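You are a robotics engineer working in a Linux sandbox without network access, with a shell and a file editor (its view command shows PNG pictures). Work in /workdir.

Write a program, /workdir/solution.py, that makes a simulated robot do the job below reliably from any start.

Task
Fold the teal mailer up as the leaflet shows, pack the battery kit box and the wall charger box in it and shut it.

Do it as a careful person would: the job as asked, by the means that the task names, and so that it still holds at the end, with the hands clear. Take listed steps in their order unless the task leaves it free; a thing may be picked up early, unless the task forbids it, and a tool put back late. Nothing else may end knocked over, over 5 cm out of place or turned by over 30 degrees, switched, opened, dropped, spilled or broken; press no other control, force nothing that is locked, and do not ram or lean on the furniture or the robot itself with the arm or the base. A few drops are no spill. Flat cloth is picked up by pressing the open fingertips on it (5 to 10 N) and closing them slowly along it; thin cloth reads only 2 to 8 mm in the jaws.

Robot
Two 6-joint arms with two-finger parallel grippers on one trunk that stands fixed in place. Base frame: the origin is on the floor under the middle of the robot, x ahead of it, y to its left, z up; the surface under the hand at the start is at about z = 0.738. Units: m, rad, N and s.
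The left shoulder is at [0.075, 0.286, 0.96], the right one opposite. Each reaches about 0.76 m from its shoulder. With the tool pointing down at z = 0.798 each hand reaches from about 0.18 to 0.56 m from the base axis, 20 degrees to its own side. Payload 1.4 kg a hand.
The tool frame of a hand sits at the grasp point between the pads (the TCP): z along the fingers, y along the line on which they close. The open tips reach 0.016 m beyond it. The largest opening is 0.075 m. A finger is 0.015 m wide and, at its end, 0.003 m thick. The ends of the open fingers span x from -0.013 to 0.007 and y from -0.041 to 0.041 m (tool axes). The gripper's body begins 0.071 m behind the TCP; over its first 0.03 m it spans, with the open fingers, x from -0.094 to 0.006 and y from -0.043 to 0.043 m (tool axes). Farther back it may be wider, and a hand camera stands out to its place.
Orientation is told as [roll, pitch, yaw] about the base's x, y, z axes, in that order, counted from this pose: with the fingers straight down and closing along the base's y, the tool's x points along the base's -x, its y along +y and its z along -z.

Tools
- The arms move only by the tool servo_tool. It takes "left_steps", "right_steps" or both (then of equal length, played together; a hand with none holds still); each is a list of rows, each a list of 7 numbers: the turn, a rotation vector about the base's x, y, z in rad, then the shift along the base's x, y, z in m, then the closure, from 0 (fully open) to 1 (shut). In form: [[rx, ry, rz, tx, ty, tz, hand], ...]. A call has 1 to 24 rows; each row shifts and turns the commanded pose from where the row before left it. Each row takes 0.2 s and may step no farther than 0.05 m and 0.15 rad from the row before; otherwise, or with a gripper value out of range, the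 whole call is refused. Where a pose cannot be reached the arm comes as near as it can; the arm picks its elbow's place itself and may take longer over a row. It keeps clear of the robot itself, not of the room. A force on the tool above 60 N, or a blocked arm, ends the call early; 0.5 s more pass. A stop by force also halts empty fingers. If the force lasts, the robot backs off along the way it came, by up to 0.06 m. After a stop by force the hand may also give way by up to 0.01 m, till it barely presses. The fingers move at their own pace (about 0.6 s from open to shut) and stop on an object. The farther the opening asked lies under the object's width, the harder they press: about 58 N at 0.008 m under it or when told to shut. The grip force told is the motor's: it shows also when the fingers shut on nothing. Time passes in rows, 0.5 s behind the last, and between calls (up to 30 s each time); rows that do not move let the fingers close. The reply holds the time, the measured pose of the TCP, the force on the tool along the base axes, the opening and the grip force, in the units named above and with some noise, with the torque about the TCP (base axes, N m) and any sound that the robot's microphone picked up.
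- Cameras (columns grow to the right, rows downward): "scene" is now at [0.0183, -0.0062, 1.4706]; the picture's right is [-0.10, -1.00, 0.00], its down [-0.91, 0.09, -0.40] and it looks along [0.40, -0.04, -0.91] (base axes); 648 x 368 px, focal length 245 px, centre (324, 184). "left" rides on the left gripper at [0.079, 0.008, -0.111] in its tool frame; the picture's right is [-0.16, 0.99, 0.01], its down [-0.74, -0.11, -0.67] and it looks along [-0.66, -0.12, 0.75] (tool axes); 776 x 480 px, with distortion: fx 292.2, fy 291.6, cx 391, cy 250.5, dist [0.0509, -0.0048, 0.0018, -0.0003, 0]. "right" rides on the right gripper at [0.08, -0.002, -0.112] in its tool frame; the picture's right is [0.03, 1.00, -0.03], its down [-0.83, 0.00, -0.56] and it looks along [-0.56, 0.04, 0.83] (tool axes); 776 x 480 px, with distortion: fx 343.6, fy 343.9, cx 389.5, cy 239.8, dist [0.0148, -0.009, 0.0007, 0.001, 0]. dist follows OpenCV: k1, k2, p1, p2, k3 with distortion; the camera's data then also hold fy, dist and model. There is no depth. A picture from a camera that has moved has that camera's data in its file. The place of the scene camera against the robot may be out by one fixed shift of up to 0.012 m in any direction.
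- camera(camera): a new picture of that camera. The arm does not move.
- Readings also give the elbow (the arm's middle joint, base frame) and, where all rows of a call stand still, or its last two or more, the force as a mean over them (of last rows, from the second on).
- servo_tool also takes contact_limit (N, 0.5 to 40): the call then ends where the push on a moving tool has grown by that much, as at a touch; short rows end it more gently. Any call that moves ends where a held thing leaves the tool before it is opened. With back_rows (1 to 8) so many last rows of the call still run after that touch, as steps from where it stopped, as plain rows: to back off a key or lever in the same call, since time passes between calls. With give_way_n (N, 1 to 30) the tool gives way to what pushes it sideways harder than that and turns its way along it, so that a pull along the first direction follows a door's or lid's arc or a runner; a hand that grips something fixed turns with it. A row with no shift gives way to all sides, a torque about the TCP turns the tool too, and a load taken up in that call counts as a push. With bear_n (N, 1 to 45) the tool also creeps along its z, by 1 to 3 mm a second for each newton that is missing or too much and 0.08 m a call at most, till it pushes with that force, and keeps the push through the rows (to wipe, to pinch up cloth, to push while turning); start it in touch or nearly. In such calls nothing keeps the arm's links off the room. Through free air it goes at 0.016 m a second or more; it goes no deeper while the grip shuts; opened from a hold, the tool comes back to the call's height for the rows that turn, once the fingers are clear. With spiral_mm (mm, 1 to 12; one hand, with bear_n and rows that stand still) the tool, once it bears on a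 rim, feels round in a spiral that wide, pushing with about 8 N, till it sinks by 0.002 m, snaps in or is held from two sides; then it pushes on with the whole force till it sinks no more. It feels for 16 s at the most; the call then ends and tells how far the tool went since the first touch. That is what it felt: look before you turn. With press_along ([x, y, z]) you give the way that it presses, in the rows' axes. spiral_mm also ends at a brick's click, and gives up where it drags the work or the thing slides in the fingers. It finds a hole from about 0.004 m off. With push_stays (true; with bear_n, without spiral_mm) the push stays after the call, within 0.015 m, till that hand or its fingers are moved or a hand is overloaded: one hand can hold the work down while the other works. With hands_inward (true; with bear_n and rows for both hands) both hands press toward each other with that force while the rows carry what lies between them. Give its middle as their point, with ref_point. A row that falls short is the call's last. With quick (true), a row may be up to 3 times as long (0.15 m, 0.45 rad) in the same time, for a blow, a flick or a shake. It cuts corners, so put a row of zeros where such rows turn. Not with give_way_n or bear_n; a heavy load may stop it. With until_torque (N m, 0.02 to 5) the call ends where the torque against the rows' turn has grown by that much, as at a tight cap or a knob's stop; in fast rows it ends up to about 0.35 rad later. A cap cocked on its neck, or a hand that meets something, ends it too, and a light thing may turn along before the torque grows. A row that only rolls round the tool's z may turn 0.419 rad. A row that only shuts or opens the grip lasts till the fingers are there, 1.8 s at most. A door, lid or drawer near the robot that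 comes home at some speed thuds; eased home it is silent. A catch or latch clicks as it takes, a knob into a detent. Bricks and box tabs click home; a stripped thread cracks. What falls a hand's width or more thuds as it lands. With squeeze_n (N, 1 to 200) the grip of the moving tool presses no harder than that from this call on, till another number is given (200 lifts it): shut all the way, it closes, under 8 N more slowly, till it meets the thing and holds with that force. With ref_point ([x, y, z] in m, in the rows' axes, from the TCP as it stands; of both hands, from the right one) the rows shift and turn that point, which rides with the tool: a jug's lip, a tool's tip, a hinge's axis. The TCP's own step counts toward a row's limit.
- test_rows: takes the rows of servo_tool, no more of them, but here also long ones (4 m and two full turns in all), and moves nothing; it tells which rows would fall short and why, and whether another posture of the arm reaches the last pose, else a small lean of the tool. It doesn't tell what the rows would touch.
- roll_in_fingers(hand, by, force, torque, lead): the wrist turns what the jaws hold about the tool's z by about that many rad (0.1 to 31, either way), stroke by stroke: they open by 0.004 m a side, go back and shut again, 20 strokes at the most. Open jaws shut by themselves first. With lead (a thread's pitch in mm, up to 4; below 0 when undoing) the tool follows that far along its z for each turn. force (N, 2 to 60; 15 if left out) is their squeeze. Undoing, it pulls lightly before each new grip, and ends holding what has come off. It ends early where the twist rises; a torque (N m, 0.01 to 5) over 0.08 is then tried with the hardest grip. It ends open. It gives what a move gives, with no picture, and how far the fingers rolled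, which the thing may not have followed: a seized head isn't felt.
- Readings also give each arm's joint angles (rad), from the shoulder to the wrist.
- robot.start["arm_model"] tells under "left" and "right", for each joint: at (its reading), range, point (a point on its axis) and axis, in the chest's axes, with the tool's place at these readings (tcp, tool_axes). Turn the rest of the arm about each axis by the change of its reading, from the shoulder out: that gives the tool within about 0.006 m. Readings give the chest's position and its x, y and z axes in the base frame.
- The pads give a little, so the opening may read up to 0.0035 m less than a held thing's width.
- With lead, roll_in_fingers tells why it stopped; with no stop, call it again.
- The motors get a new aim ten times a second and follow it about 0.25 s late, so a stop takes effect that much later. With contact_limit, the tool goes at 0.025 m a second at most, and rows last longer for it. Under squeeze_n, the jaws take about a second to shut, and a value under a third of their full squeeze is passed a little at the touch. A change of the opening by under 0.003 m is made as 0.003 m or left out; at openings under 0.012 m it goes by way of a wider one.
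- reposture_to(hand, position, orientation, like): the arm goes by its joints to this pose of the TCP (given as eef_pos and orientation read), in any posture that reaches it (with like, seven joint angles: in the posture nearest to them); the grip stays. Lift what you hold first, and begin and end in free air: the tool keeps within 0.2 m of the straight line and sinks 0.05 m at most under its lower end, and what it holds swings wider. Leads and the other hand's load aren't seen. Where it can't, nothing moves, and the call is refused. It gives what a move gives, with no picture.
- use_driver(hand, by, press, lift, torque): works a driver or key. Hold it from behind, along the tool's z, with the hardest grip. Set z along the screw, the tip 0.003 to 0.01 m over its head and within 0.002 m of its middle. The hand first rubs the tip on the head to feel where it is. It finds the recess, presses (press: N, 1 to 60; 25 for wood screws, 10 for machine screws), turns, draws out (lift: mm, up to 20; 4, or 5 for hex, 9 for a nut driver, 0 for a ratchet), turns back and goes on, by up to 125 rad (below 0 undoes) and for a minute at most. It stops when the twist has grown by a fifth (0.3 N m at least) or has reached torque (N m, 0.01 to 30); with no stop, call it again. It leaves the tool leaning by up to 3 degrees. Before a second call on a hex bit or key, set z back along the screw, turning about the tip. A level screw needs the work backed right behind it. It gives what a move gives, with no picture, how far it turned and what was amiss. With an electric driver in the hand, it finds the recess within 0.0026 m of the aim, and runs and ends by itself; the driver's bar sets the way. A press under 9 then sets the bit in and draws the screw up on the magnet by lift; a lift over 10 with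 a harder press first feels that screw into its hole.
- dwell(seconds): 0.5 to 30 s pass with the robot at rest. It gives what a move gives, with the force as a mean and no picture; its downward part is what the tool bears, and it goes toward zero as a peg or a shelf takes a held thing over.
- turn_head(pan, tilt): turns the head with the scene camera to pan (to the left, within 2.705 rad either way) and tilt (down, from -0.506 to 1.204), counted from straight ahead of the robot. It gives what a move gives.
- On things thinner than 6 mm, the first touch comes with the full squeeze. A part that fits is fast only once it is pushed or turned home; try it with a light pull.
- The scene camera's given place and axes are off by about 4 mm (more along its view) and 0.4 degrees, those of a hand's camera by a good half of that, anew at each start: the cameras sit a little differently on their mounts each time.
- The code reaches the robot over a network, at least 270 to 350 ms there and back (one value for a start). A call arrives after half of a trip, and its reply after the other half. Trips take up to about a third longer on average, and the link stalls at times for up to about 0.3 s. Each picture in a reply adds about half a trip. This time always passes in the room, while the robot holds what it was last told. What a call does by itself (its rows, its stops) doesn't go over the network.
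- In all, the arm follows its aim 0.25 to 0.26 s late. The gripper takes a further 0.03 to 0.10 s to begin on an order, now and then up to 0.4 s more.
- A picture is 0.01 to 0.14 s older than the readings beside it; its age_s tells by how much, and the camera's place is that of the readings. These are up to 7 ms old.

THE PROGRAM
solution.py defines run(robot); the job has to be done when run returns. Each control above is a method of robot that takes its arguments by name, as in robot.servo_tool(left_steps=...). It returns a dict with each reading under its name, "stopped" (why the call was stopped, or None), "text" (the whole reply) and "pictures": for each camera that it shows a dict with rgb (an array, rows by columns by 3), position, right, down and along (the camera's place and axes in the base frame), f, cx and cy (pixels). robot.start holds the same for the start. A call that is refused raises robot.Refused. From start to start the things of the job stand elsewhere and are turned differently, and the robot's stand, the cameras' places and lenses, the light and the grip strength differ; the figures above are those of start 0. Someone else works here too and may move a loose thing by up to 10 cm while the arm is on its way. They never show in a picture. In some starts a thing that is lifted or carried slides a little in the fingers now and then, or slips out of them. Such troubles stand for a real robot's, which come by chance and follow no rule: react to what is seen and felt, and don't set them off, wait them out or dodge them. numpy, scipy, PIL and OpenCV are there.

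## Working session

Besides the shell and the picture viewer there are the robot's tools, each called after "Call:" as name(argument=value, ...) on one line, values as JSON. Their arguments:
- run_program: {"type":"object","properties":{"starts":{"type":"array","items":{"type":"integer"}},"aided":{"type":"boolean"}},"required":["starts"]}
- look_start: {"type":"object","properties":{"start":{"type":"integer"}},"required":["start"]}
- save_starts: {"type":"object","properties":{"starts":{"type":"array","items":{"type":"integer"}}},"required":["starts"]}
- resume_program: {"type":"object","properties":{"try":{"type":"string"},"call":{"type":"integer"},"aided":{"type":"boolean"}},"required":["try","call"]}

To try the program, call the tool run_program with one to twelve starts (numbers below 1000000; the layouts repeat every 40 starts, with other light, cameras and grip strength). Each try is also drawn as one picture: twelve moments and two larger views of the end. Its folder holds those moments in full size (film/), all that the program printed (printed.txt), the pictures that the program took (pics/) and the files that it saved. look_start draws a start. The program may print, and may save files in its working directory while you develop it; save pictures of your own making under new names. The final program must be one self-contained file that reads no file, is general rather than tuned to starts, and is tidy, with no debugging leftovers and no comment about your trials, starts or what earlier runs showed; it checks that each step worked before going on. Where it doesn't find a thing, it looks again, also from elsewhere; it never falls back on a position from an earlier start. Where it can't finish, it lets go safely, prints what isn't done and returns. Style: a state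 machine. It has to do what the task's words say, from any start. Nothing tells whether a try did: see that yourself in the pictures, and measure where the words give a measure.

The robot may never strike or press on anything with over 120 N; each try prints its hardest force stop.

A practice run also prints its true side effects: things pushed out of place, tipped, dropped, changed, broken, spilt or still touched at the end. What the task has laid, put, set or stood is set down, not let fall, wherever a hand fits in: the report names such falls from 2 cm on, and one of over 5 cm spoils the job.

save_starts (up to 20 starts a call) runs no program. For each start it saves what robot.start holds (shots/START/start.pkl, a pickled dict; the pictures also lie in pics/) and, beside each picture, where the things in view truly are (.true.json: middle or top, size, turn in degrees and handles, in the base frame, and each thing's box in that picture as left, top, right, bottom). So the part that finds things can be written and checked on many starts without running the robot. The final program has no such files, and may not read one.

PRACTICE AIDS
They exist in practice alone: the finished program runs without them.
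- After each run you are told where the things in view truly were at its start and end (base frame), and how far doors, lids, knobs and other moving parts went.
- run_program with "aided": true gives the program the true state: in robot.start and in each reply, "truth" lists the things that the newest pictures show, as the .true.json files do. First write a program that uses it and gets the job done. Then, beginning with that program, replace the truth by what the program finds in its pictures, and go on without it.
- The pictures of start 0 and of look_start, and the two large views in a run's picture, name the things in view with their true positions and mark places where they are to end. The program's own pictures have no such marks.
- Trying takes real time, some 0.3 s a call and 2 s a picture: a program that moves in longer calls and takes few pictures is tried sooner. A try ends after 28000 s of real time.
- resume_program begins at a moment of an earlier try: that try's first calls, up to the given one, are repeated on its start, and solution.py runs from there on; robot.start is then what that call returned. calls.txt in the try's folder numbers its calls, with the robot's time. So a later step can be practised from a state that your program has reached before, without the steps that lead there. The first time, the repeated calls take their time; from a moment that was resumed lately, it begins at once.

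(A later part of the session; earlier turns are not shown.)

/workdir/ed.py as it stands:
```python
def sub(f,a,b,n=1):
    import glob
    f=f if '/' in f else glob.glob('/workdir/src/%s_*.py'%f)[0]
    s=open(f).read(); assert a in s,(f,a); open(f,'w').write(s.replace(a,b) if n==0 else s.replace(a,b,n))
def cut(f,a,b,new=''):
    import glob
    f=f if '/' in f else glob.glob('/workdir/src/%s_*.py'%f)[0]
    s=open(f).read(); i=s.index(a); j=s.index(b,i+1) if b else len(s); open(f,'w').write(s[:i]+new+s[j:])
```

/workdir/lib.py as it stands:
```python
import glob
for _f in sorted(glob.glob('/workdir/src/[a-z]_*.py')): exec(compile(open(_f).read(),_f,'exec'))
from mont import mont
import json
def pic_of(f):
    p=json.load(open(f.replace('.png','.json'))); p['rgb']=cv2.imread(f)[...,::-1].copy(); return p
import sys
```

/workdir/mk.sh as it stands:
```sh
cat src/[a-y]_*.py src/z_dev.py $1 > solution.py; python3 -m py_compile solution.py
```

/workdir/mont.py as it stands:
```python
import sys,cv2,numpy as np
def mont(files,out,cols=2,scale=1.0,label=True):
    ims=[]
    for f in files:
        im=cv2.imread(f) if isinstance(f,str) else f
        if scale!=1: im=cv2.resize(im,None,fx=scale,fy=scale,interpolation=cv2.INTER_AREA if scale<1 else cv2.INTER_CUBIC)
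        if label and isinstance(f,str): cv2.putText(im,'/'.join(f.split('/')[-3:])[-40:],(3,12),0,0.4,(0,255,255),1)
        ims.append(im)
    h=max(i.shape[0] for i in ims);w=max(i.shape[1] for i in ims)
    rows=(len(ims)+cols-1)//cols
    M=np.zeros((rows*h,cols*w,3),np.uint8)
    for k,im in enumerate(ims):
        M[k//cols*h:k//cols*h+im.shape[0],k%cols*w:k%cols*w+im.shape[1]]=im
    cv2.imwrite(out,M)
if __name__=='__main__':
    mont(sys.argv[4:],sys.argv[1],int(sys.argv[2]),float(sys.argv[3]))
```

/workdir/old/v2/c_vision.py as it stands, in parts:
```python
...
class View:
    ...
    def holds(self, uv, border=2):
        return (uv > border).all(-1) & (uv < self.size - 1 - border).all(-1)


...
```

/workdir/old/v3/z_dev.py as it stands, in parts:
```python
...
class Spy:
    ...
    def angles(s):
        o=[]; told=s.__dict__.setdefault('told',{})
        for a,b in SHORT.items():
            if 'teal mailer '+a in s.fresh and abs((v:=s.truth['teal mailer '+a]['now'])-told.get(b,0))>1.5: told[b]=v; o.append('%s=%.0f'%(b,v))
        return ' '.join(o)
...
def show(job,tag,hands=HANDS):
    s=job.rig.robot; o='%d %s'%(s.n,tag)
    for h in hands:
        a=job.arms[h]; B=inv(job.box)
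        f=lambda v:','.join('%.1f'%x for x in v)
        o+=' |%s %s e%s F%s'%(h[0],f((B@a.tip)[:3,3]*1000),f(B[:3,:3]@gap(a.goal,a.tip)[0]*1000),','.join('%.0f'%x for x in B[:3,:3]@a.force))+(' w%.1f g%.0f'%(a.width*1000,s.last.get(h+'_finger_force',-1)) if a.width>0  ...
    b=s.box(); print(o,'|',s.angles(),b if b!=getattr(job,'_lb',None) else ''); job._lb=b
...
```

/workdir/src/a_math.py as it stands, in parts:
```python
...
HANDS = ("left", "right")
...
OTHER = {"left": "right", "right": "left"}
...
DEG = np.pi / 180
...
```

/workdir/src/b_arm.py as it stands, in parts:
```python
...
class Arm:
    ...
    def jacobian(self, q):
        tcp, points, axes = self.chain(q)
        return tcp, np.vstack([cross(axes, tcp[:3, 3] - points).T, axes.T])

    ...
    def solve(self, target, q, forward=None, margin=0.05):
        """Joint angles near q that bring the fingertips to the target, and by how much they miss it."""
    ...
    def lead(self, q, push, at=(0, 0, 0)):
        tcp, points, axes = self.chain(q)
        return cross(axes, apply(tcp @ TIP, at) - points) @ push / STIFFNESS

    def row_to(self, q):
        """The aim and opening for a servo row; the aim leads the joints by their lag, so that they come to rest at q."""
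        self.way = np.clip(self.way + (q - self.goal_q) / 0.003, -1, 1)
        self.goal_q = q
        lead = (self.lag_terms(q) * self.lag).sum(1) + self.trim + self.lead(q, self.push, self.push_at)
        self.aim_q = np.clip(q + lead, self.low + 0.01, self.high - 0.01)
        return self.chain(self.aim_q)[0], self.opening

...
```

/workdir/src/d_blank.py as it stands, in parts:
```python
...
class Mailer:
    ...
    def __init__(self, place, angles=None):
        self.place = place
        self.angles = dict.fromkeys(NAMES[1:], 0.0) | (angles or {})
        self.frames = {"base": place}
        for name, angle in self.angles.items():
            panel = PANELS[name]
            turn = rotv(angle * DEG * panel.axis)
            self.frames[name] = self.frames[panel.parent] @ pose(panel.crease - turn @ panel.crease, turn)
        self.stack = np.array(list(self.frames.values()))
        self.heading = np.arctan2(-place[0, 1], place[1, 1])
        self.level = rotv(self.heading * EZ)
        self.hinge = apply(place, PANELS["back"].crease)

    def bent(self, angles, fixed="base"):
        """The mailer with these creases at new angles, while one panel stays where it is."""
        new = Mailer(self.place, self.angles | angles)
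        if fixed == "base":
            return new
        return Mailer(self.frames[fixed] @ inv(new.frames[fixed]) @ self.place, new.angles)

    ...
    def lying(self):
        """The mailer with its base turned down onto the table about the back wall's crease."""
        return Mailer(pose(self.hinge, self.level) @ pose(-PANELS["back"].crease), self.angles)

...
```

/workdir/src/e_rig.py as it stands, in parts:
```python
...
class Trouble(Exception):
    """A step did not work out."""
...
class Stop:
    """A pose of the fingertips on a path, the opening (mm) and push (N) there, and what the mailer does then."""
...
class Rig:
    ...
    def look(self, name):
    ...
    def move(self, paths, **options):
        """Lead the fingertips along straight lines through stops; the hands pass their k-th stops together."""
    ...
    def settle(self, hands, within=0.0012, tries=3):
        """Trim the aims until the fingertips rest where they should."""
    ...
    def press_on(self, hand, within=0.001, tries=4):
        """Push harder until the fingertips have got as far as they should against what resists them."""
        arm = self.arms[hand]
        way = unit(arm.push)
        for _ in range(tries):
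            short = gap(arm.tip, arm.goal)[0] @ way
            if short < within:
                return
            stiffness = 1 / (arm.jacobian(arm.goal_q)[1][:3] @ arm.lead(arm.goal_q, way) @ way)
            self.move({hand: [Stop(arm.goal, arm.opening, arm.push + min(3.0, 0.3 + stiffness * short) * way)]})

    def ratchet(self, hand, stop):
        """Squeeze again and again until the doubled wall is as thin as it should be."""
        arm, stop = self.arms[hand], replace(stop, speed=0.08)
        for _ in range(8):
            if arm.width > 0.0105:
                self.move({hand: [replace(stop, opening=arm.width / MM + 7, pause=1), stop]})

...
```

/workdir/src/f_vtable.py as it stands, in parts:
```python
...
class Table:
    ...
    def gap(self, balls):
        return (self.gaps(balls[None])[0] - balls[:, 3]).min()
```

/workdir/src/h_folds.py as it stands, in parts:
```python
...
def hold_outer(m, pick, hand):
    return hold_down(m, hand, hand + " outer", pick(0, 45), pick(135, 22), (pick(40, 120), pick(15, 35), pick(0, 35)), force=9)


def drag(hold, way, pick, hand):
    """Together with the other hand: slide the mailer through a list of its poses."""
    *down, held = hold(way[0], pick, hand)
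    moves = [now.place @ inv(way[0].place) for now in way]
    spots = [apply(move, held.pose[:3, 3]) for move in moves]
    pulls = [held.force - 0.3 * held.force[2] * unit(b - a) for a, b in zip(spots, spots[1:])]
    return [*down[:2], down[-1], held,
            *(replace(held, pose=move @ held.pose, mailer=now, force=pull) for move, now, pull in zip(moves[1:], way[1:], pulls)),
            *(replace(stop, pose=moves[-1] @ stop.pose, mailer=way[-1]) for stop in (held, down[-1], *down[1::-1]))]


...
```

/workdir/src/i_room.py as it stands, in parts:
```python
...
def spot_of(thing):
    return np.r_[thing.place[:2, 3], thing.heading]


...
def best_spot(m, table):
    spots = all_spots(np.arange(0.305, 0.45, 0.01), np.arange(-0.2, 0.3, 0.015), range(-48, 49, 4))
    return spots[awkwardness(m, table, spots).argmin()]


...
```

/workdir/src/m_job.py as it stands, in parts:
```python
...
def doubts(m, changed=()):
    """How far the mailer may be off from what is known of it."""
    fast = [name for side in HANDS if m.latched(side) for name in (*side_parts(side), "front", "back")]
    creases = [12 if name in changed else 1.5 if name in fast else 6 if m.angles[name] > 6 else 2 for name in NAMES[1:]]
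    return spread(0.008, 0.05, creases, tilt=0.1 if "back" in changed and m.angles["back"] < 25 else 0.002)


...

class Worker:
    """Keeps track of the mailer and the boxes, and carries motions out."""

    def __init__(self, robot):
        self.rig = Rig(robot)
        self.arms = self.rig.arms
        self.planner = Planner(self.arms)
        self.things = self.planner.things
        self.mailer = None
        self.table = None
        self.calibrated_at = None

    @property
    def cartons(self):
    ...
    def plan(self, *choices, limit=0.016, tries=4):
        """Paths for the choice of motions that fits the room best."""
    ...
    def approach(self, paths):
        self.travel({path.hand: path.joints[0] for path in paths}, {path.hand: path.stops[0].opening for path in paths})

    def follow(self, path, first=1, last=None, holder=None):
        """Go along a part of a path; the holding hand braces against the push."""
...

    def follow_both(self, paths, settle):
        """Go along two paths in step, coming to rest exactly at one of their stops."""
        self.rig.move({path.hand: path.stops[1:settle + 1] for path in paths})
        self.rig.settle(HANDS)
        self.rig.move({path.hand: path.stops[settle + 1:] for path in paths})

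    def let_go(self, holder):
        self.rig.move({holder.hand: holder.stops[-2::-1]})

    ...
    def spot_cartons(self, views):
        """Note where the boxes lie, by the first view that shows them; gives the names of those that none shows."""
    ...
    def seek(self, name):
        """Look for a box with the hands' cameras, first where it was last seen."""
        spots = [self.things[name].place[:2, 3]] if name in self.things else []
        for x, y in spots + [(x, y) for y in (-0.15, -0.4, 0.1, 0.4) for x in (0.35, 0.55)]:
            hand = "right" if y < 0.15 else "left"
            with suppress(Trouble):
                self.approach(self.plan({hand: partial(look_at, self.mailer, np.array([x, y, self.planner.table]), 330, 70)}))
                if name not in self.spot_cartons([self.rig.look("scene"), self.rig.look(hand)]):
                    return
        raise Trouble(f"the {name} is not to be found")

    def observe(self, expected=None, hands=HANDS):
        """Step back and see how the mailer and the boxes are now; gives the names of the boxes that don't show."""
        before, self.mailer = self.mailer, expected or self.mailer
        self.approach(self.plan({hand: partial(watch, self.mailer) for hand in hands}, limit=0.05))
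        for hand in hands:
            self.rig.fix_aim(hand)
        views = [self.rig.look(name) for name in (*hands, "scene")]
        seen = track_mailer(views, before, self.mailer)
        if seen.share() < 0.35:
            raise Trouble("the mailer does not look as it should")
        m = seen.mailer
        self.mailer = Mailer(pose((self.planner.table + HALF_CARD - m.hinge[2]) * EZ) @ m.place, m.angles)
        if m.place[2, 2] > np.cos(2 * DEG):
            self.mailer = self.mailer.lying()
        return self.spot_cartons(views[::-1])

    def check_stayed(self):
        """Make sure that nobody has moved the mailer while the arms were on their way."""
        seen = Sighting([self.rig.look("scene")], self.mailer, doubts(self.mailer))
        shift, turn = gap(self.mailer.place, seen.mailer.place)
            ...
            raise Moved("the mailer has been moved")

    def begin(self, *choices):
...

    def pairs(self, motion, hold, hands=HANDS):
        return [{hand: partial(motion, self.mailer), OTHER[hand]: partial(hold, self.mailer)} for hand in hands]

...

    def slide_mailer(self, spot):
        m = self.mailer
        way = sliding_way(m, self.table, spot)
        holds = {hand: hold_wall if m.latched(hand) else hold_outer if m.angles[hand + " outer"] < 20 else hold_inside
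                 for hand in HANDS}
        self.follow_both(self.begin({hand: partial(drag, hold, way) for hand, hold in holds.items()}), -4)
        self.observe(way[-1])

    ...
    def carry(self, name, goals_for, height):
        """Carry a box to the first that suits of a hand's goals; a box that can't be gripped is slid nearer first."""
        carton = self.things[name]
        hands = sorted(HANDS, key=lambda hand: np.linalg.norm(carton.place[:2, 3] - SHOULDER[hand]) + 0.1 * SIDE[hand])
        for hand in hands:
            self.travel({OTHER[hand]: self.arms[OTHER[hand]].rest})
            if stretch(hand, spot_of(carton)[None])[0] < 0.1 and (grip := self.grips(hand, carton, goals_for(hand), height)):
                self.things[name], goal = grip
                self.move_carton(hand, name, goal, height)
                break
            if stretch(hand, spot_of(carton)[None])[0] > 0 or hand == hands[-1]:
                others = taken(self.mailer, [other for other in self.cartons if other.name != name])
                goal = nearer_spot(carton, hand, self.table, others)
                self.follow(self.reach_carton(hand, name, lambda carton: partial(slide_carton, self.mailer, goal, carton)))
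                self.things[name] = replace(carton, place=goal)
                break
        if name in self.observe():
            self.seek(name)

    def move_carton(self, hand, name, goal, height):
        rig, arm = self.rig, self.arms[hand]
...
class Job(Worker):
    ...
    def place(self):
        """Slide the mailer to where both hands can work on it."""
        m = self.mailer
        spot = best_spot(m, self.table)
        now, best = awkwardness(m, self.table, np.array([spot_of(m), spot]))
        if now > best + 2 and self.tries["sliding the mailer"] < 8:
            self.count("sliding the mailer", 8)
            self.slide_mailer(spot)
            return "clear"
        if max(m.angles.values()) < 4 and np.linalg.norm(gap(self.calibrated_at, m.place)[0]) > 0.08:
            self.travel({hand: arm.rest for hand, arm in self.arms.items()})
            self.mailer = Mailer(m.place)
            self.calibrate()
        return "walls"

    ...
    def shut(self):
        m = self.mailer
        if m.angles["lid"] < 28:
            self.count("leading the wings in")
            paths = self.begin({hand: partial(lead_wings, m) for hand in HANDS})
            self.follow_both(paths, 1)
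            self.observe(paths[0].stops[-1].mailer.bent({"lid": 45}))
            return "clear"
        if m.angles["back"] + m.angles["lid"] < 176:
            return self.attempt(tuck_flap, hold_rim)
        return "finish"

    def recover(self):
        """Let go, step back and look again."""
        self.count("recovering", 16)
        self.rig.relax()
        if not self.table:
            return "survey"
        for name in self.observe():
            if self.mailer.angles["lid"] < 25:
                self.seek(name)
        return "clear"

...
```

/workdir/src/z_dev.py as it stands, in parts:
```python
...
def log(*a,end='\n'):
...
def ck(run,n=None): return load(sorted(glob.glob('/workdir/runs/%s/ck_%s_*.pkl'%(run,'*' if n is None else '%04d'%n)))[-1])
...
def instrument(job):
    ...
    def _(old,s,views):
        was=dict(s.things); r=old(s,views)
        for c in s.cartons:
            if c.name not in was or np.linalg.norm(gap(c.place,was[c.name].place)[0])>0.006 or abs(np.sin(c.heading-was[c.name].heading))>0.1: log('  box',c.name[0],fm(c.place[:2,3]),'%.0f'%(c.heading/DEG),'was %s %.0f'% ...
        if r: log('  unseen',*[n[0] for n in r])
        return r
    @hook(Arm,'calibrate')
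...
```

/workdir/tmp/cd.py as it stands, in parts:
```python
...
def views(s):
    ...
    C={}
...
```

Call:
run_program(starts=[2], aided=true)

```text
start 2: the program ran to its end; ended at 612 s after 267 calls; force stops 0; side effects: none; picture: runs/065_start2/film.png
truly, at the start (base frame, m): teal mailer middle [0.398, 0.146, 0.751], turned -84.0 degrees; battery kit box middle [0.638, -0.102, 0.758], turned -115.0 degrees; teal mailer inside top [0.402, 0.147, 0.752], turned -84.0 degrees; wall charger box middle [0.327, -0.211, 0.763], turned 118.0 degrees; teal mailer front wall middle [0.298, 0.136, 0.751], turned to 0.0 degrees (shut 90.0, open 0.0); teal mailer left front ear middle [0.285, 0.27, 0.751], turned to -0.0 degrees (shut 90.0, open 0.0); teal mailer left outer wall middle [0.383, 0.288, 0.751], turned to 0.0 degrees (shut 90.0, open 0.0); teal mailer back wall middle [0.499, 0.156, 0.751], turned to -0.0 degrees (shut 90.0, open 0.0); teal mailer left wall top middle [0.38, 0.326, 0.751], turned to 0.0 degrees (shut 90.0, open 0.0); teal mailer left back ear middle [0.483, 0.291, 0.751], turned to 0.0 degrees (shut 90.0, open 0.0); teal mailer right front ear middle [0.313, 0.002, 0.751], turned to -0.0 degrees (shut 90.0, open 0.0); teal mailer left inner wall middle [0.376, 0.363, 0.751], turned to 0.0 degrees (shut 90.0, open 0.0); teal mailer right outer wall middle [0.413, 0.004, 0.751], turned to 0.0 degrees (shut 90.0, open 0.0); teal mailer right wall top middle [0.417, -0.034, 0.751], turned to 0.0 degrees (shut 90.0, open 0.0); teal mailer right back ear middle [0.511, 0.022, 0.751], turned to 0.0 degrees (shut 90.0, open 0.0); teal mailer lid middle [0.598, 0.167, 0.751], turned to -0.0 degrees (shut 90.0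, open 0.0)
truly, at the end (base frame, m): teal mailer middle [0.415, 0.034, 0.766], turned -88.0 degrees; battery kit box middle [0.373, -0.476, 0.758], turned 180.0 degrees; teal mailer inside top [0.419, 0.034, 0.767], turned -88.0 degrees; wall charger box middle [0.39, -0.376, 0.763], turned 0.0 degrees; lens ring middle [0.492, -0.475, 0.765], turned -92.0 degrees; teal mailer left front ear middle [0.327, 0.166, 0.809], turned to 0.0 degrees (shut 90.0, open 0.0); lens ring middle [0.494, -0.43, 0.765], turned -92.0 degrees; teal mailer left outer wall middle [0.41, 0.177, 0.767], turned to 0.5 degrees (shut 90.0, open 0.0); teal mailer left wall top middle [0.408, 0.215, 0.767], turned to 0.2 degrees (shut 90.0, open 0.0); teal mailer left inner wall middle [0.407, 0.252, 0.768], turned to 0.0 degrees (shut 90.0, open 0.0); loudspeaker middle [0.541, -0.48, 0.767], turned -92.0 degrees; teal mailer front wall middle [0.331, 0.031, 0.81], turned to 42.5 degrees (shut 90.0, open 0.0); teal mailer left back ear middle [0.508, 0.172, 0.751], turned to 0.1 degrees (shut 90.0, open 0.0); camera module middle [0.496, -0.373, 0.768], turned -92.0 degrees; sim reader middle [0.542, -0.43, 0.767], turned -92.0 degrees; parts carrier middle [0.554, -0.409, 0.758], turned -92.0 degrees
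truly, parts that move: teal mailer front wall turns from 90 (shut) to 0 (open) degrees: 0 at the start, 0 to 42.5 on the way, 42.5 at the end; teal mailer left front ear turns from 90 (shut) to 0 (open) degrees: -0 at the start, -0 to -0 on the way, 0 at the end; teal mailer left outer wall turns from 90 (shut) to 0 (open) degrees: 0 at the start, 0 to 3.8 on the way, 0.5 at the end; teal mailer back wall turns from 90 (shut) to 0 (open) degrees: -0 at the start, -0 to 45.7 on the way, 13.5 at the end; teal mailer left wall top turns from 90 (shut) to 0 (open) degrees: 0 at the start, 0 to 0.2 on the way, 0.2 at the end; teal mailer left back ear turns from 90 (shut) to 0 (open) degrees: 0 at the start, 0 to 0.1 on the way, 0.1 at the end; teal mailer right front ear turns from 90 (shut) to 0 (open) degrees: -0 at the start, -0 to -0 on the way, 0 at the end; teal mailer left inner wall turns from 90 (shut) to 0 (open) degrees: 0 at the start, 0 to 0 on the way, 0 at the end
```

```bash
cd /workdir && cat $(ls -d runs/* | tail -1)/log.txt
```

```text
  box b 645,-108 -115 
  box w 337,-216 118 
cal [0.3 0.3 0.3 0.4 0.2 0.4 0.4 0.4] [0.3 0.5 0.6 1.1 0.5 0.4 0.6 0.1]
39 PLAN shift_carton r[15]  0s
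42 PLAN shift_carton r[15]  0s
 66 saw 0.97  
  unseen w
66 PLAN look_at r[70,20,330,20]  0s
70 PLAN slide_carton r[133,30]  0s
73 PLAN slide_carton r[133,30]  0s
 84 saw 0.97  
  box b 547,-139 -115 was 540,-138 -115
  unseen w
85 PLAN shift_carton r[15]  0s
88 PLAN shift_carton r[15]  0s
 115 saw 0.97  
  unseen b w
115 PLAN look_at r[63,18,325,20]  0s
118 PLAN drag l[0,135,40,15,0] r[0,135,40,15,0]  0s
 132 saw 0.96 @417,35/2.5 
  unseen b
132 PLAN drag l[0,135,40,15,0] r[0,135,40,15,0]  0s
 145 saw 0.97 @417,31/2.1 
  unseen b
145 PLAN drag l[0,135,40,15,0] r[0,135,40,15,0]  0s
 158 saw 0.97 @417,27/1.2 
  unseen b
cal [0.3 0.3 0.4 0.3 0.4 0.4 0.4 0.3 0.4 0.4 0.4 0.4 0.2 0.2 0.5 0.3] [0.3 0.5 0.5 1.4 0.4 0.5 0.4 0.3 0.5 0.1 0.2 0.7 0.3 0.2 0.4 0.1]
194 PLAN raise_front r[56,20,-32] l[15,32,90,36,1]  1s
194 PLAN tip_base r[17,15] l[98,69,48,19]  0s
 208 saw 0.94 @418,25/2.5 tilt6.3 B=7
  unseen b
208 PLAN raise_front r[54,18,-34] l[15,34,91,36,1]  1s
   [225] stopped in row 5 (right hand): the held thing left the tool; the commanded pose is now the measured one
 231 saw 0.90 @422,29/2.0 tilt13.5 F=44 B=14
  unseen b
231 PLAN raise_back l[196,139,-20,7,59,189,123,-8,-4,64]M7@1 T32@1 r[0,0,29,24,-24]  18s
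In state walls: there is no room for a motion
 237 saw 0.89  tilt13.5
  unseen b
237 PLAN look_at r[62,18,325,20]  0s
240 PLAN raise_back l[198,137,21,37,55,182,115,0,8,77]M18@2 T37@1 r[5,0,62,25,-20]  11s
In state walls: there is no room for a motion
 246 saw 0.91  tilt13.5
  unseen b
246 PLAN look_at r[62,18,325,20]  0s
249 PLAN raise_back l[211,139,-1,17,57,181,109,18,15,77]R3@13 M5@10 T33@1 r[7,1,76,25,-10]  21s
In state walls: there is no room for a motion
 255 saw 0.90  tilt13.5
  unseen b
255 PLAN look_at r[62,18,325,20]  0s
258 PLAN raise_back l[184,138,-4,16,56,172,126,12,2,54]R11@9 M10@1 T30@1 r[5,0,63,25,-19]  19s
In state walls: there is no room for a motion
 264 saw 0.90  tilt13.5
  unseen b
264 PLAN look_at r[62,18,325,20]  0s
END clear 267 real 510 cpu 106
```

```bash
cd /workdir && awk '$1>=118 && $1<232' runs/065_start2/moves.txt; python3 -c "
from lib import *
j=ck('065_start2',132); print(best_spot(j.mailer,j.table).round(3).tolist())"
```

```text
123 |l -4,52,2 e-13.7,34.2,-0.8 F-2,6,13 p0,0,-9 w0.0 g36 |r -17,-232,4 e0.5,19.0,1.1 F2,5,6 p0,0,-9 w0.0 g37
127 |l 30,-45,49 e20.6,-62.4,11.4 F0,-0,-2 p0,0,0 w0.0 g36 |r -15,-277,37 e2.7,-26.3,-0.3 F-0,0,-1 p0,0,0 w0.0 g37
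136 |l -2,134,2 e-5.5,8.7,-0.3 F-1,3,12 p0,0,-9 w0.0 g36 |r -2,-138,4 e6.2,7.2,1.2 F3,3,6 p0,0,-9 w0.0 g37
140 |l 14,105,38 e10.6,-20.2,0.4 F-1,0,-2 p0,0,0 w0.0 g37 |r -18,-158,37 e-9.6,-13.3,-1.0 F-0,1,-3 p0,0,0 w0.0 g38
149 |l -2,134,2 e-5.1,5.4,-0.3 F-2,2,11 p0,0,-9 w0.0 g36 |r -1,-137,4 e5.8,4.4,1.1 F2,1,7 p0,0,-9 w0.0 g37
153 |l 13,116,38 e10.9,-12.2,0.1 F0,0,-2 p0,0,0 w0.0 g36 |r -17,-149,35 e-9.6,-7.5,-2.4 F1,-0,-2 p0,0,0 w0.0 g37
200 |l 94,68,1 e-3.8,-1.1,-2.2 F3,-1,24 p0,0,-22 w59.7 g0
201 |l 94,68,1 e-3.8,-1.1,-2.2 F2,0,24 p0,0,-22 w59.7 g0 |r -118,-28,8 e0.6,1.5,0.1 F1,0,1 p0,0,0 w46.2 g0
204 |l 96,68,1 e-2.5,-1.3,-1.8 F-1,-0,22 p0,0,-22 w59.7 g0 |r -138,-31,33 e-0.0,-1.0,-0.9 F1,1,-2 p0,0,0 w29.7 g0
211 |r -116,-56,30 e-1.5,-2.0,-1.4 F-1,1,2 p0,0,0 w75.0 g0
216 |r -79,-57,55 e-2.5,-3.9,-2.4 F1,-1,2 p0,0,0 w75.0 g0
217 |l 98,70,38 e-0.3,0.8,-0.6 F-1,-0,-2 p0,0,0 w59.7 g0
220 |l 8,32,4 e-7.5,-1.7,-0.6 F0,-1,20 p0,0,-18 w0.0 g41
221 |l 8,32,4 e-7.3,-1.9,-0.6 F1,2,21 p0,0,-18 w0.0 g41 |r -105,-52,71 e1.3,1.1,1.6 F2,2,-1 p0,0,0 w75.0 g0
222 |l 16,31,41 e0.6,-2.9,1.0 F1,-1,-1 p0,0,0 w0.0 g40
[0.415, 0.025, 0.0]
```

```bash
cd /workdir && python3 - <<'E'
from ed import *
sub('e','    def ratchet(','''    def slide(self, paths):
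        """Drag what the hands hold along these stops, and pull harder at the end until it has come all the way."""
        arms = {hand: self.arms[hand] for hand in paths}
        offsets = {hand: gap(arm.tip, arm.goal)[0] for hand, arm in arms.items()}
        self.move(paths)
        for _ in range(4):
            shorts = {hand: (gap(arm.tip, arm.goal)[0] - offsets[hand]) * [1, 1, 0] for hand, arm in arms.items()}
            if max(map(np.linalg.norm, shorts.values())) < 0.004:
                return
            self.move({hand: [Stop(arm.goal, arm.opening, arm.push + np.clip(
                0.8 * np.linalg.solve(arm.compliance(), shorts[hand]), -4, 4), pause=1)] for hand, arm in arms.items()})

    def ratchet(''')
sub('e','1 / (arm.jacobian(arm.goal_q)[1][:3] @ arm.lead(arm.goal_q, way) @ way)','1 / (way @ arm.compliance() @ way)')
sub('b','    def row_to(','''    def compliance(self):
        return np.array([self.jacobian(self.goal_q)[1][:3] @ self.lead(self.goal_q, axis) for axis in np.eye(3)]).T

    def row_to(''')
sub('h','force=9)','force=7)')
sub('h','held.force - 0.3 * held.force[2]','held.force - 0.45 * held.force[2]')
cut('m','    def follow_both','    def let_go','')
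sub('m','''        self.follow_both(self.begin({hand: partial(drag, hold, way) for hand, hold in holds.items()}), -4)
''','''        paths = self.begin({hand: partial(drag, hold, way) for hand, hold in holds.items()})
        self.rig.move(parts(paths, 1, 4))
        self.rig.slide(parts(paths, 4, -4))
        self.rig.move(parts(paths, -4, None))
''')
sub('m','''            self.follow_both(paths, 1)
''','''            self.rig.move(parts(paths, 1, 2))
            self.rig.settle(HANDS)
            self.rig.move(parts(paths, 2, None))
''')
sub('m','class Worker:','''def parts(paths, first, last):
    return {path.hand: path.stops[first:last] for path in paths}


class Worker:''')
cut('m','    def pairs(','    def slide_mailer','''    def pairs(self, motion, hold, hands=HANDS, m=None):
        m = m or self.mailer.lying()
        return [{hand: partial(motion, m), OTHER[hand]: partial(hold, m)} for hand in hands]

    def hold_and_move(self, motion, hold, hands):
        work, holder = self.plan(*self.pairs(motion, hold, hands))
        self.approach([holder])
        self.check_stayed()
        self.follow(holder)
        self.mailer = self.mailer.lying()
        self.approach([work])
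        self.follow(work, holder=holder)
        return work, holder

    def fold(self, motion, hold, hands=HANDS):
        """One of these hands makes the motion while the other holds the mailer."""
        work, holder = self.hold_and_move(motion, hold, hands)
        self.let_go(holder)
        self.observe(work.stops[-1].mailer)

    def start_front(self):
        """Get a finger under the flat blank's front edge and bring the front wall up."""
        def tipped(angle):
            return self.mailer.lying().bent({"back": 0}).bent({"back": angle}, "back")

        hand = self.plan(*self.pairs(raise_front, flatten_base, m=tipped(8)))[0].hand
        self.mailer = tipped(0) if self.mailer.tilt < 2.5 else self.mailer
        if self.mailer.tilt < 2.5:
            work, holder = self.hold_and_move(tip_base, hold_back, [hand])
            self.observe(work.stops[-1].mailer, [hand])
        else:
            holder = self.plan(*self.pairs(tip_base, hold_back, [hand], tipped(0)))[1]
            self.approach([holder])
            self.follow(holder)
        if self.mailer.tilt < 2.5:
            raise Trouble("the front edge did not stay off the table")
        work, flattener = self.plan(*self.pairs(raise_front, flatten_base, [hand], tipped(self.mailer.tilt)))
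        self.approach([work])
        self.follow(work, last=8)
        self.let_go(holder)
        self.approach([flattener])
        self.follow(flattener)
        self.follow(work, 8, holder=flattener)
        self.let_go(flattener)
        self.observe(work.stops[-1].mailer)

''')
sub('m','''        m = self.mailer
        way = sliding_way''','''        m = self.mailer.lying()
        way = sliding_way''')
sub('m','''        m = self.mailer
        spot = best_spot''','''        m = self.mailer.lying()
        spot = best_spot''')
sub('m','m.place[2, 2] > np.cos(2 * DEG)','m.tilt < 2')
sub('m','tilt=0.1 if "back" in changed and m.angles["back"] < 25 else 0.002','tilt=0.1 if 3 < m.angles["back"] < 35 else 0.002')
sub('m','if now > best + 2 and','if now > best + 2 and np.linalg.norm((spot - spot_of(m)) * [1, 0.6, 0.15]) > 0.008 and')
sub('d','        self.level = ','        self.tilt = np.arccos(min(place[2, 2], 1)) / DEG\n        self.level = ')
sub('m','''        if name in self.observe():
            self.seek(name)
''','''        self.seek(name)
''')
sub('m','''        for name in self.observe():
            if self.mailer.angles["lid"] < 25:
                self.seek(name)
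''','''        self.observe()
        if self.handling:
            self.seek(self.handling)
''')
sub('m','''        carton = self.things[name]
        hands = sorted''','''        self.handling, carton = name, self.things[name]
        hands = sorted''')
sub('m','''self.rig.look(hand)]):
                    return''','''self.rig.look(hand)]):
                    self.handling = None
                    return''')
sub('m','''        self.calibrated_at = None
''','''        self.calibrated_at = None
        self.handling = None
''')
sub('m','''        return self.spot_cartons(views[::-1])''','''        self.spot_cartons(views[::-1])''')
sub('m',"are now; gives the names of the boxes that don't show.","are now.")
sub('z',"        if r: log('  unseen',*[n[0] for n in r])\n","")
E
echo "" > exp/f0.py; sh mk.sh exp/f0.py; echo "065_start2 231" > resume.txt
```

```text
(no output)
```

Call:
resume_program(try="065_start2", call=231, aided=true)

```text
start 2: the program ran to its end; ended at 559 s after 18 calls; force stops 0; side effects: none; picture: runs/066_start2/film.png
truly, at the start (base frame, m): teal mailer middle [0.398, 0.146, 0.751], turned -84.0 degrees; battery kit box middle [0.638, -0.102, 0.758], turned -115.0 degrees; teal mailer inside top [0.402, 0.147, 0.752], turned -84.0 degrees; wall charger box middle [0.327, -0.211, 0.763], turned 118.0 degrees; teal mailer front wall middle [0.298, 0.136, 0.751], turned to 0.0 degrees (shut 90.0, open 0.0); teal mailer left front ear middle [0.285, 0.27, 0.751], turned to -0.0 degrees (shut 90.0, open 0.0); teal mailer left outer wall middle [0.383, 0.288, 0.751], turned to 0.0 degrees (shut 90.0, open 0.0); teal mailer back wall middle [0.499, 0.156, 0.751], turned to -0.0 degrees (shut 90.0, open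 0.0); teal mailer left wall top middle [0.38, 0.326, 0.751], turned to 0.0 degrees (shut 90.0, open 0.0); teal mailer left back ear middle [0.483, 0.291, 0.751], turned to 0.0 degrees (shut 90.0, open 0.0); teal mailer right front ear middle [0.313, 0.002, 0.751], turned to -0.0 degrees (shut 90.0, open 0.0); teal mailer left inner wall middle [0.376, 0.363, 0.751], turned to 0.0 degrees (shut 90.0, open 0.0); teal mailer right outer wall middle [0.413, 0.004, 0.751], turned to 0.0 degrees (shut 90.0, open 0.0); teal mailer right wall top middle [0.417, -0.034, 0.751], turned to 0.0 degrees (shut 90.0, open 0.0); teal mailer right back ear middle [0.511, 0.022, 0.751], turned to 0.0 degrees (shut 90.0, open 0.0); teal mailer lid middle [0.598, 0.167, 0.751], turned to -0.0 degrees (shut 90.0, open 0.0)
truly, at the end (base frame, m): teal mailer middle [0.413, 0.034, 0.756], turned -88.0 degrees; battery kit box middle [0.373, -0.476, 0.758], turned 180.0 degrees; teal mailer inside top [0.417, 0.034, 0.758], turned -88.0 degrees; wall charger box middle [0.39, -0.376, 0.763], turned 0.0 degrees; teal mailer right front ear middle [0.328, -0.104, 0.787], turned to 0.0 degrees (shut 90.0, open 0.0); teal mailer left front ear middle [0.32, 0.166, 0.787], turned to 0.0 degrees (shut 90.0, open 0.0); teal mailer right outer wall middle [0.418, -0.109, 0.757], turned to 0.4 degrees (shut 90.0, open 0.0); teal mailer left outer wall middle [0.408, 0.177, 0.757], turned to 0.4 degrees (shut 90.0, open 0.0); teal mailer right wall top middle [0.419, -0.147, 0.757], turned to 0.1 degrees (shut 90.0, open 0.0); teal mailer left wall top middle [0.407, 0.215, 0.757], turned to 0.2 degrees (shut 90.0, open 0.0); teal mailer right inner wall middle [0.42, -0.184, 0.757], turned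 to -0.0 degrees (shut 90.0, open 0.0); teal mailer left inner wall middle [0.406, 0.252, 0.757], turned to 0.0 degrees (shut 90.0, open 0.0); teal mailer left back ear middle [0.508, 0.172, 0.752], turned to 0.1 degrees (shut 90.0, open 0.0); teal mailer right back ear middle [0.517, -0.098, 0.752], turned to 0.0 degrees (shut 90.0, open 0.0); teal mailer front wall middle [0.323, 0.031, 0.787], turned to 42.2 degrees (shut 90.0, open 0.0); teal mailer back wall middle [0.514, 0.037, 0.752], turned to 6.7 degrees (shut 90.0, open 0.0)
truly, parts that move: teal mailer front wall turns from 90 (shut) to 0 (open) degrees: 0 at the start, 0 to 42.5 on the way, 42.2 at the end; teal mailer left front ear turns from 90 (shut) to 0 (open) degrees: -0 at the start, -0 to -0 on the way, 0 at the end; teal mailer left outer wall turns from 90 (shut) to 0 (open) degrees: 0 at the start, 0 to 3.8 on the way, 0.4 at the end; teal mailer back wall turns from 90 (shut) to 0 (open) degrees: -0 at the start, -0 to 45.7 on the way, 6.7 at the end; teal mailer left wall top turns from 90 (shut) to 0 (open) degrees: 0 at the start, 0 to 0.2 on the way, 0.2 at the end; teal mailer left back ear turns from 90 (shut) to 0 (open) degrees: 0 at the start, 0 to 0.1 on the way, 0.1 at the end; teal mailer right front ear turns from 90 (shut) to 0 (open) degrees: -0 at the start, -0 to -0 on the way, 0 at the end; teal mailer left inner wall turns from 90 (shut) to 0 (open) degrees: 0 at the start, 0 to 0 on the way, 0 at the end
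```

```bash
cd /workdir && cat $(ls -d runs/* | tail -1)/log.txt
```

```text
resumed /workdir/runs/065_start2/ck_0231_2036ddb1.pkl
231 PLAN raise_back l[220,133,26,38,55,177,121,9,9,72]M3@11 T4@0 r[5,0,60,25,-22]  18s
 243 saw 0.97  tilt4.9 B=7
243 PLAN raise_back l[211,138,7,25,54,182,123,5,0,74]T20@1 r[4,-1,58,26,-21]  19s
In state walls: there is no room for a motion
 249 saw 0.97  tilt5.0
Traceback (most recent call last):
  File "solution.py", line 2397, in run
    job.step()
    ~~~~~~~~^^
  File "solution.py", line 2287, in step
    self.state = getattr(self, self.state)()
                 ~~~~~~~~~~~~~~~~~~~~~~~~~^^
  File "solution.py", line 2270, in recover
    if self.handling:
       ^^^^^^^^^^^^^
AttributeError: 'Job' object has no attribute 'handling'

END recover 249 real 87 cpu 40
```

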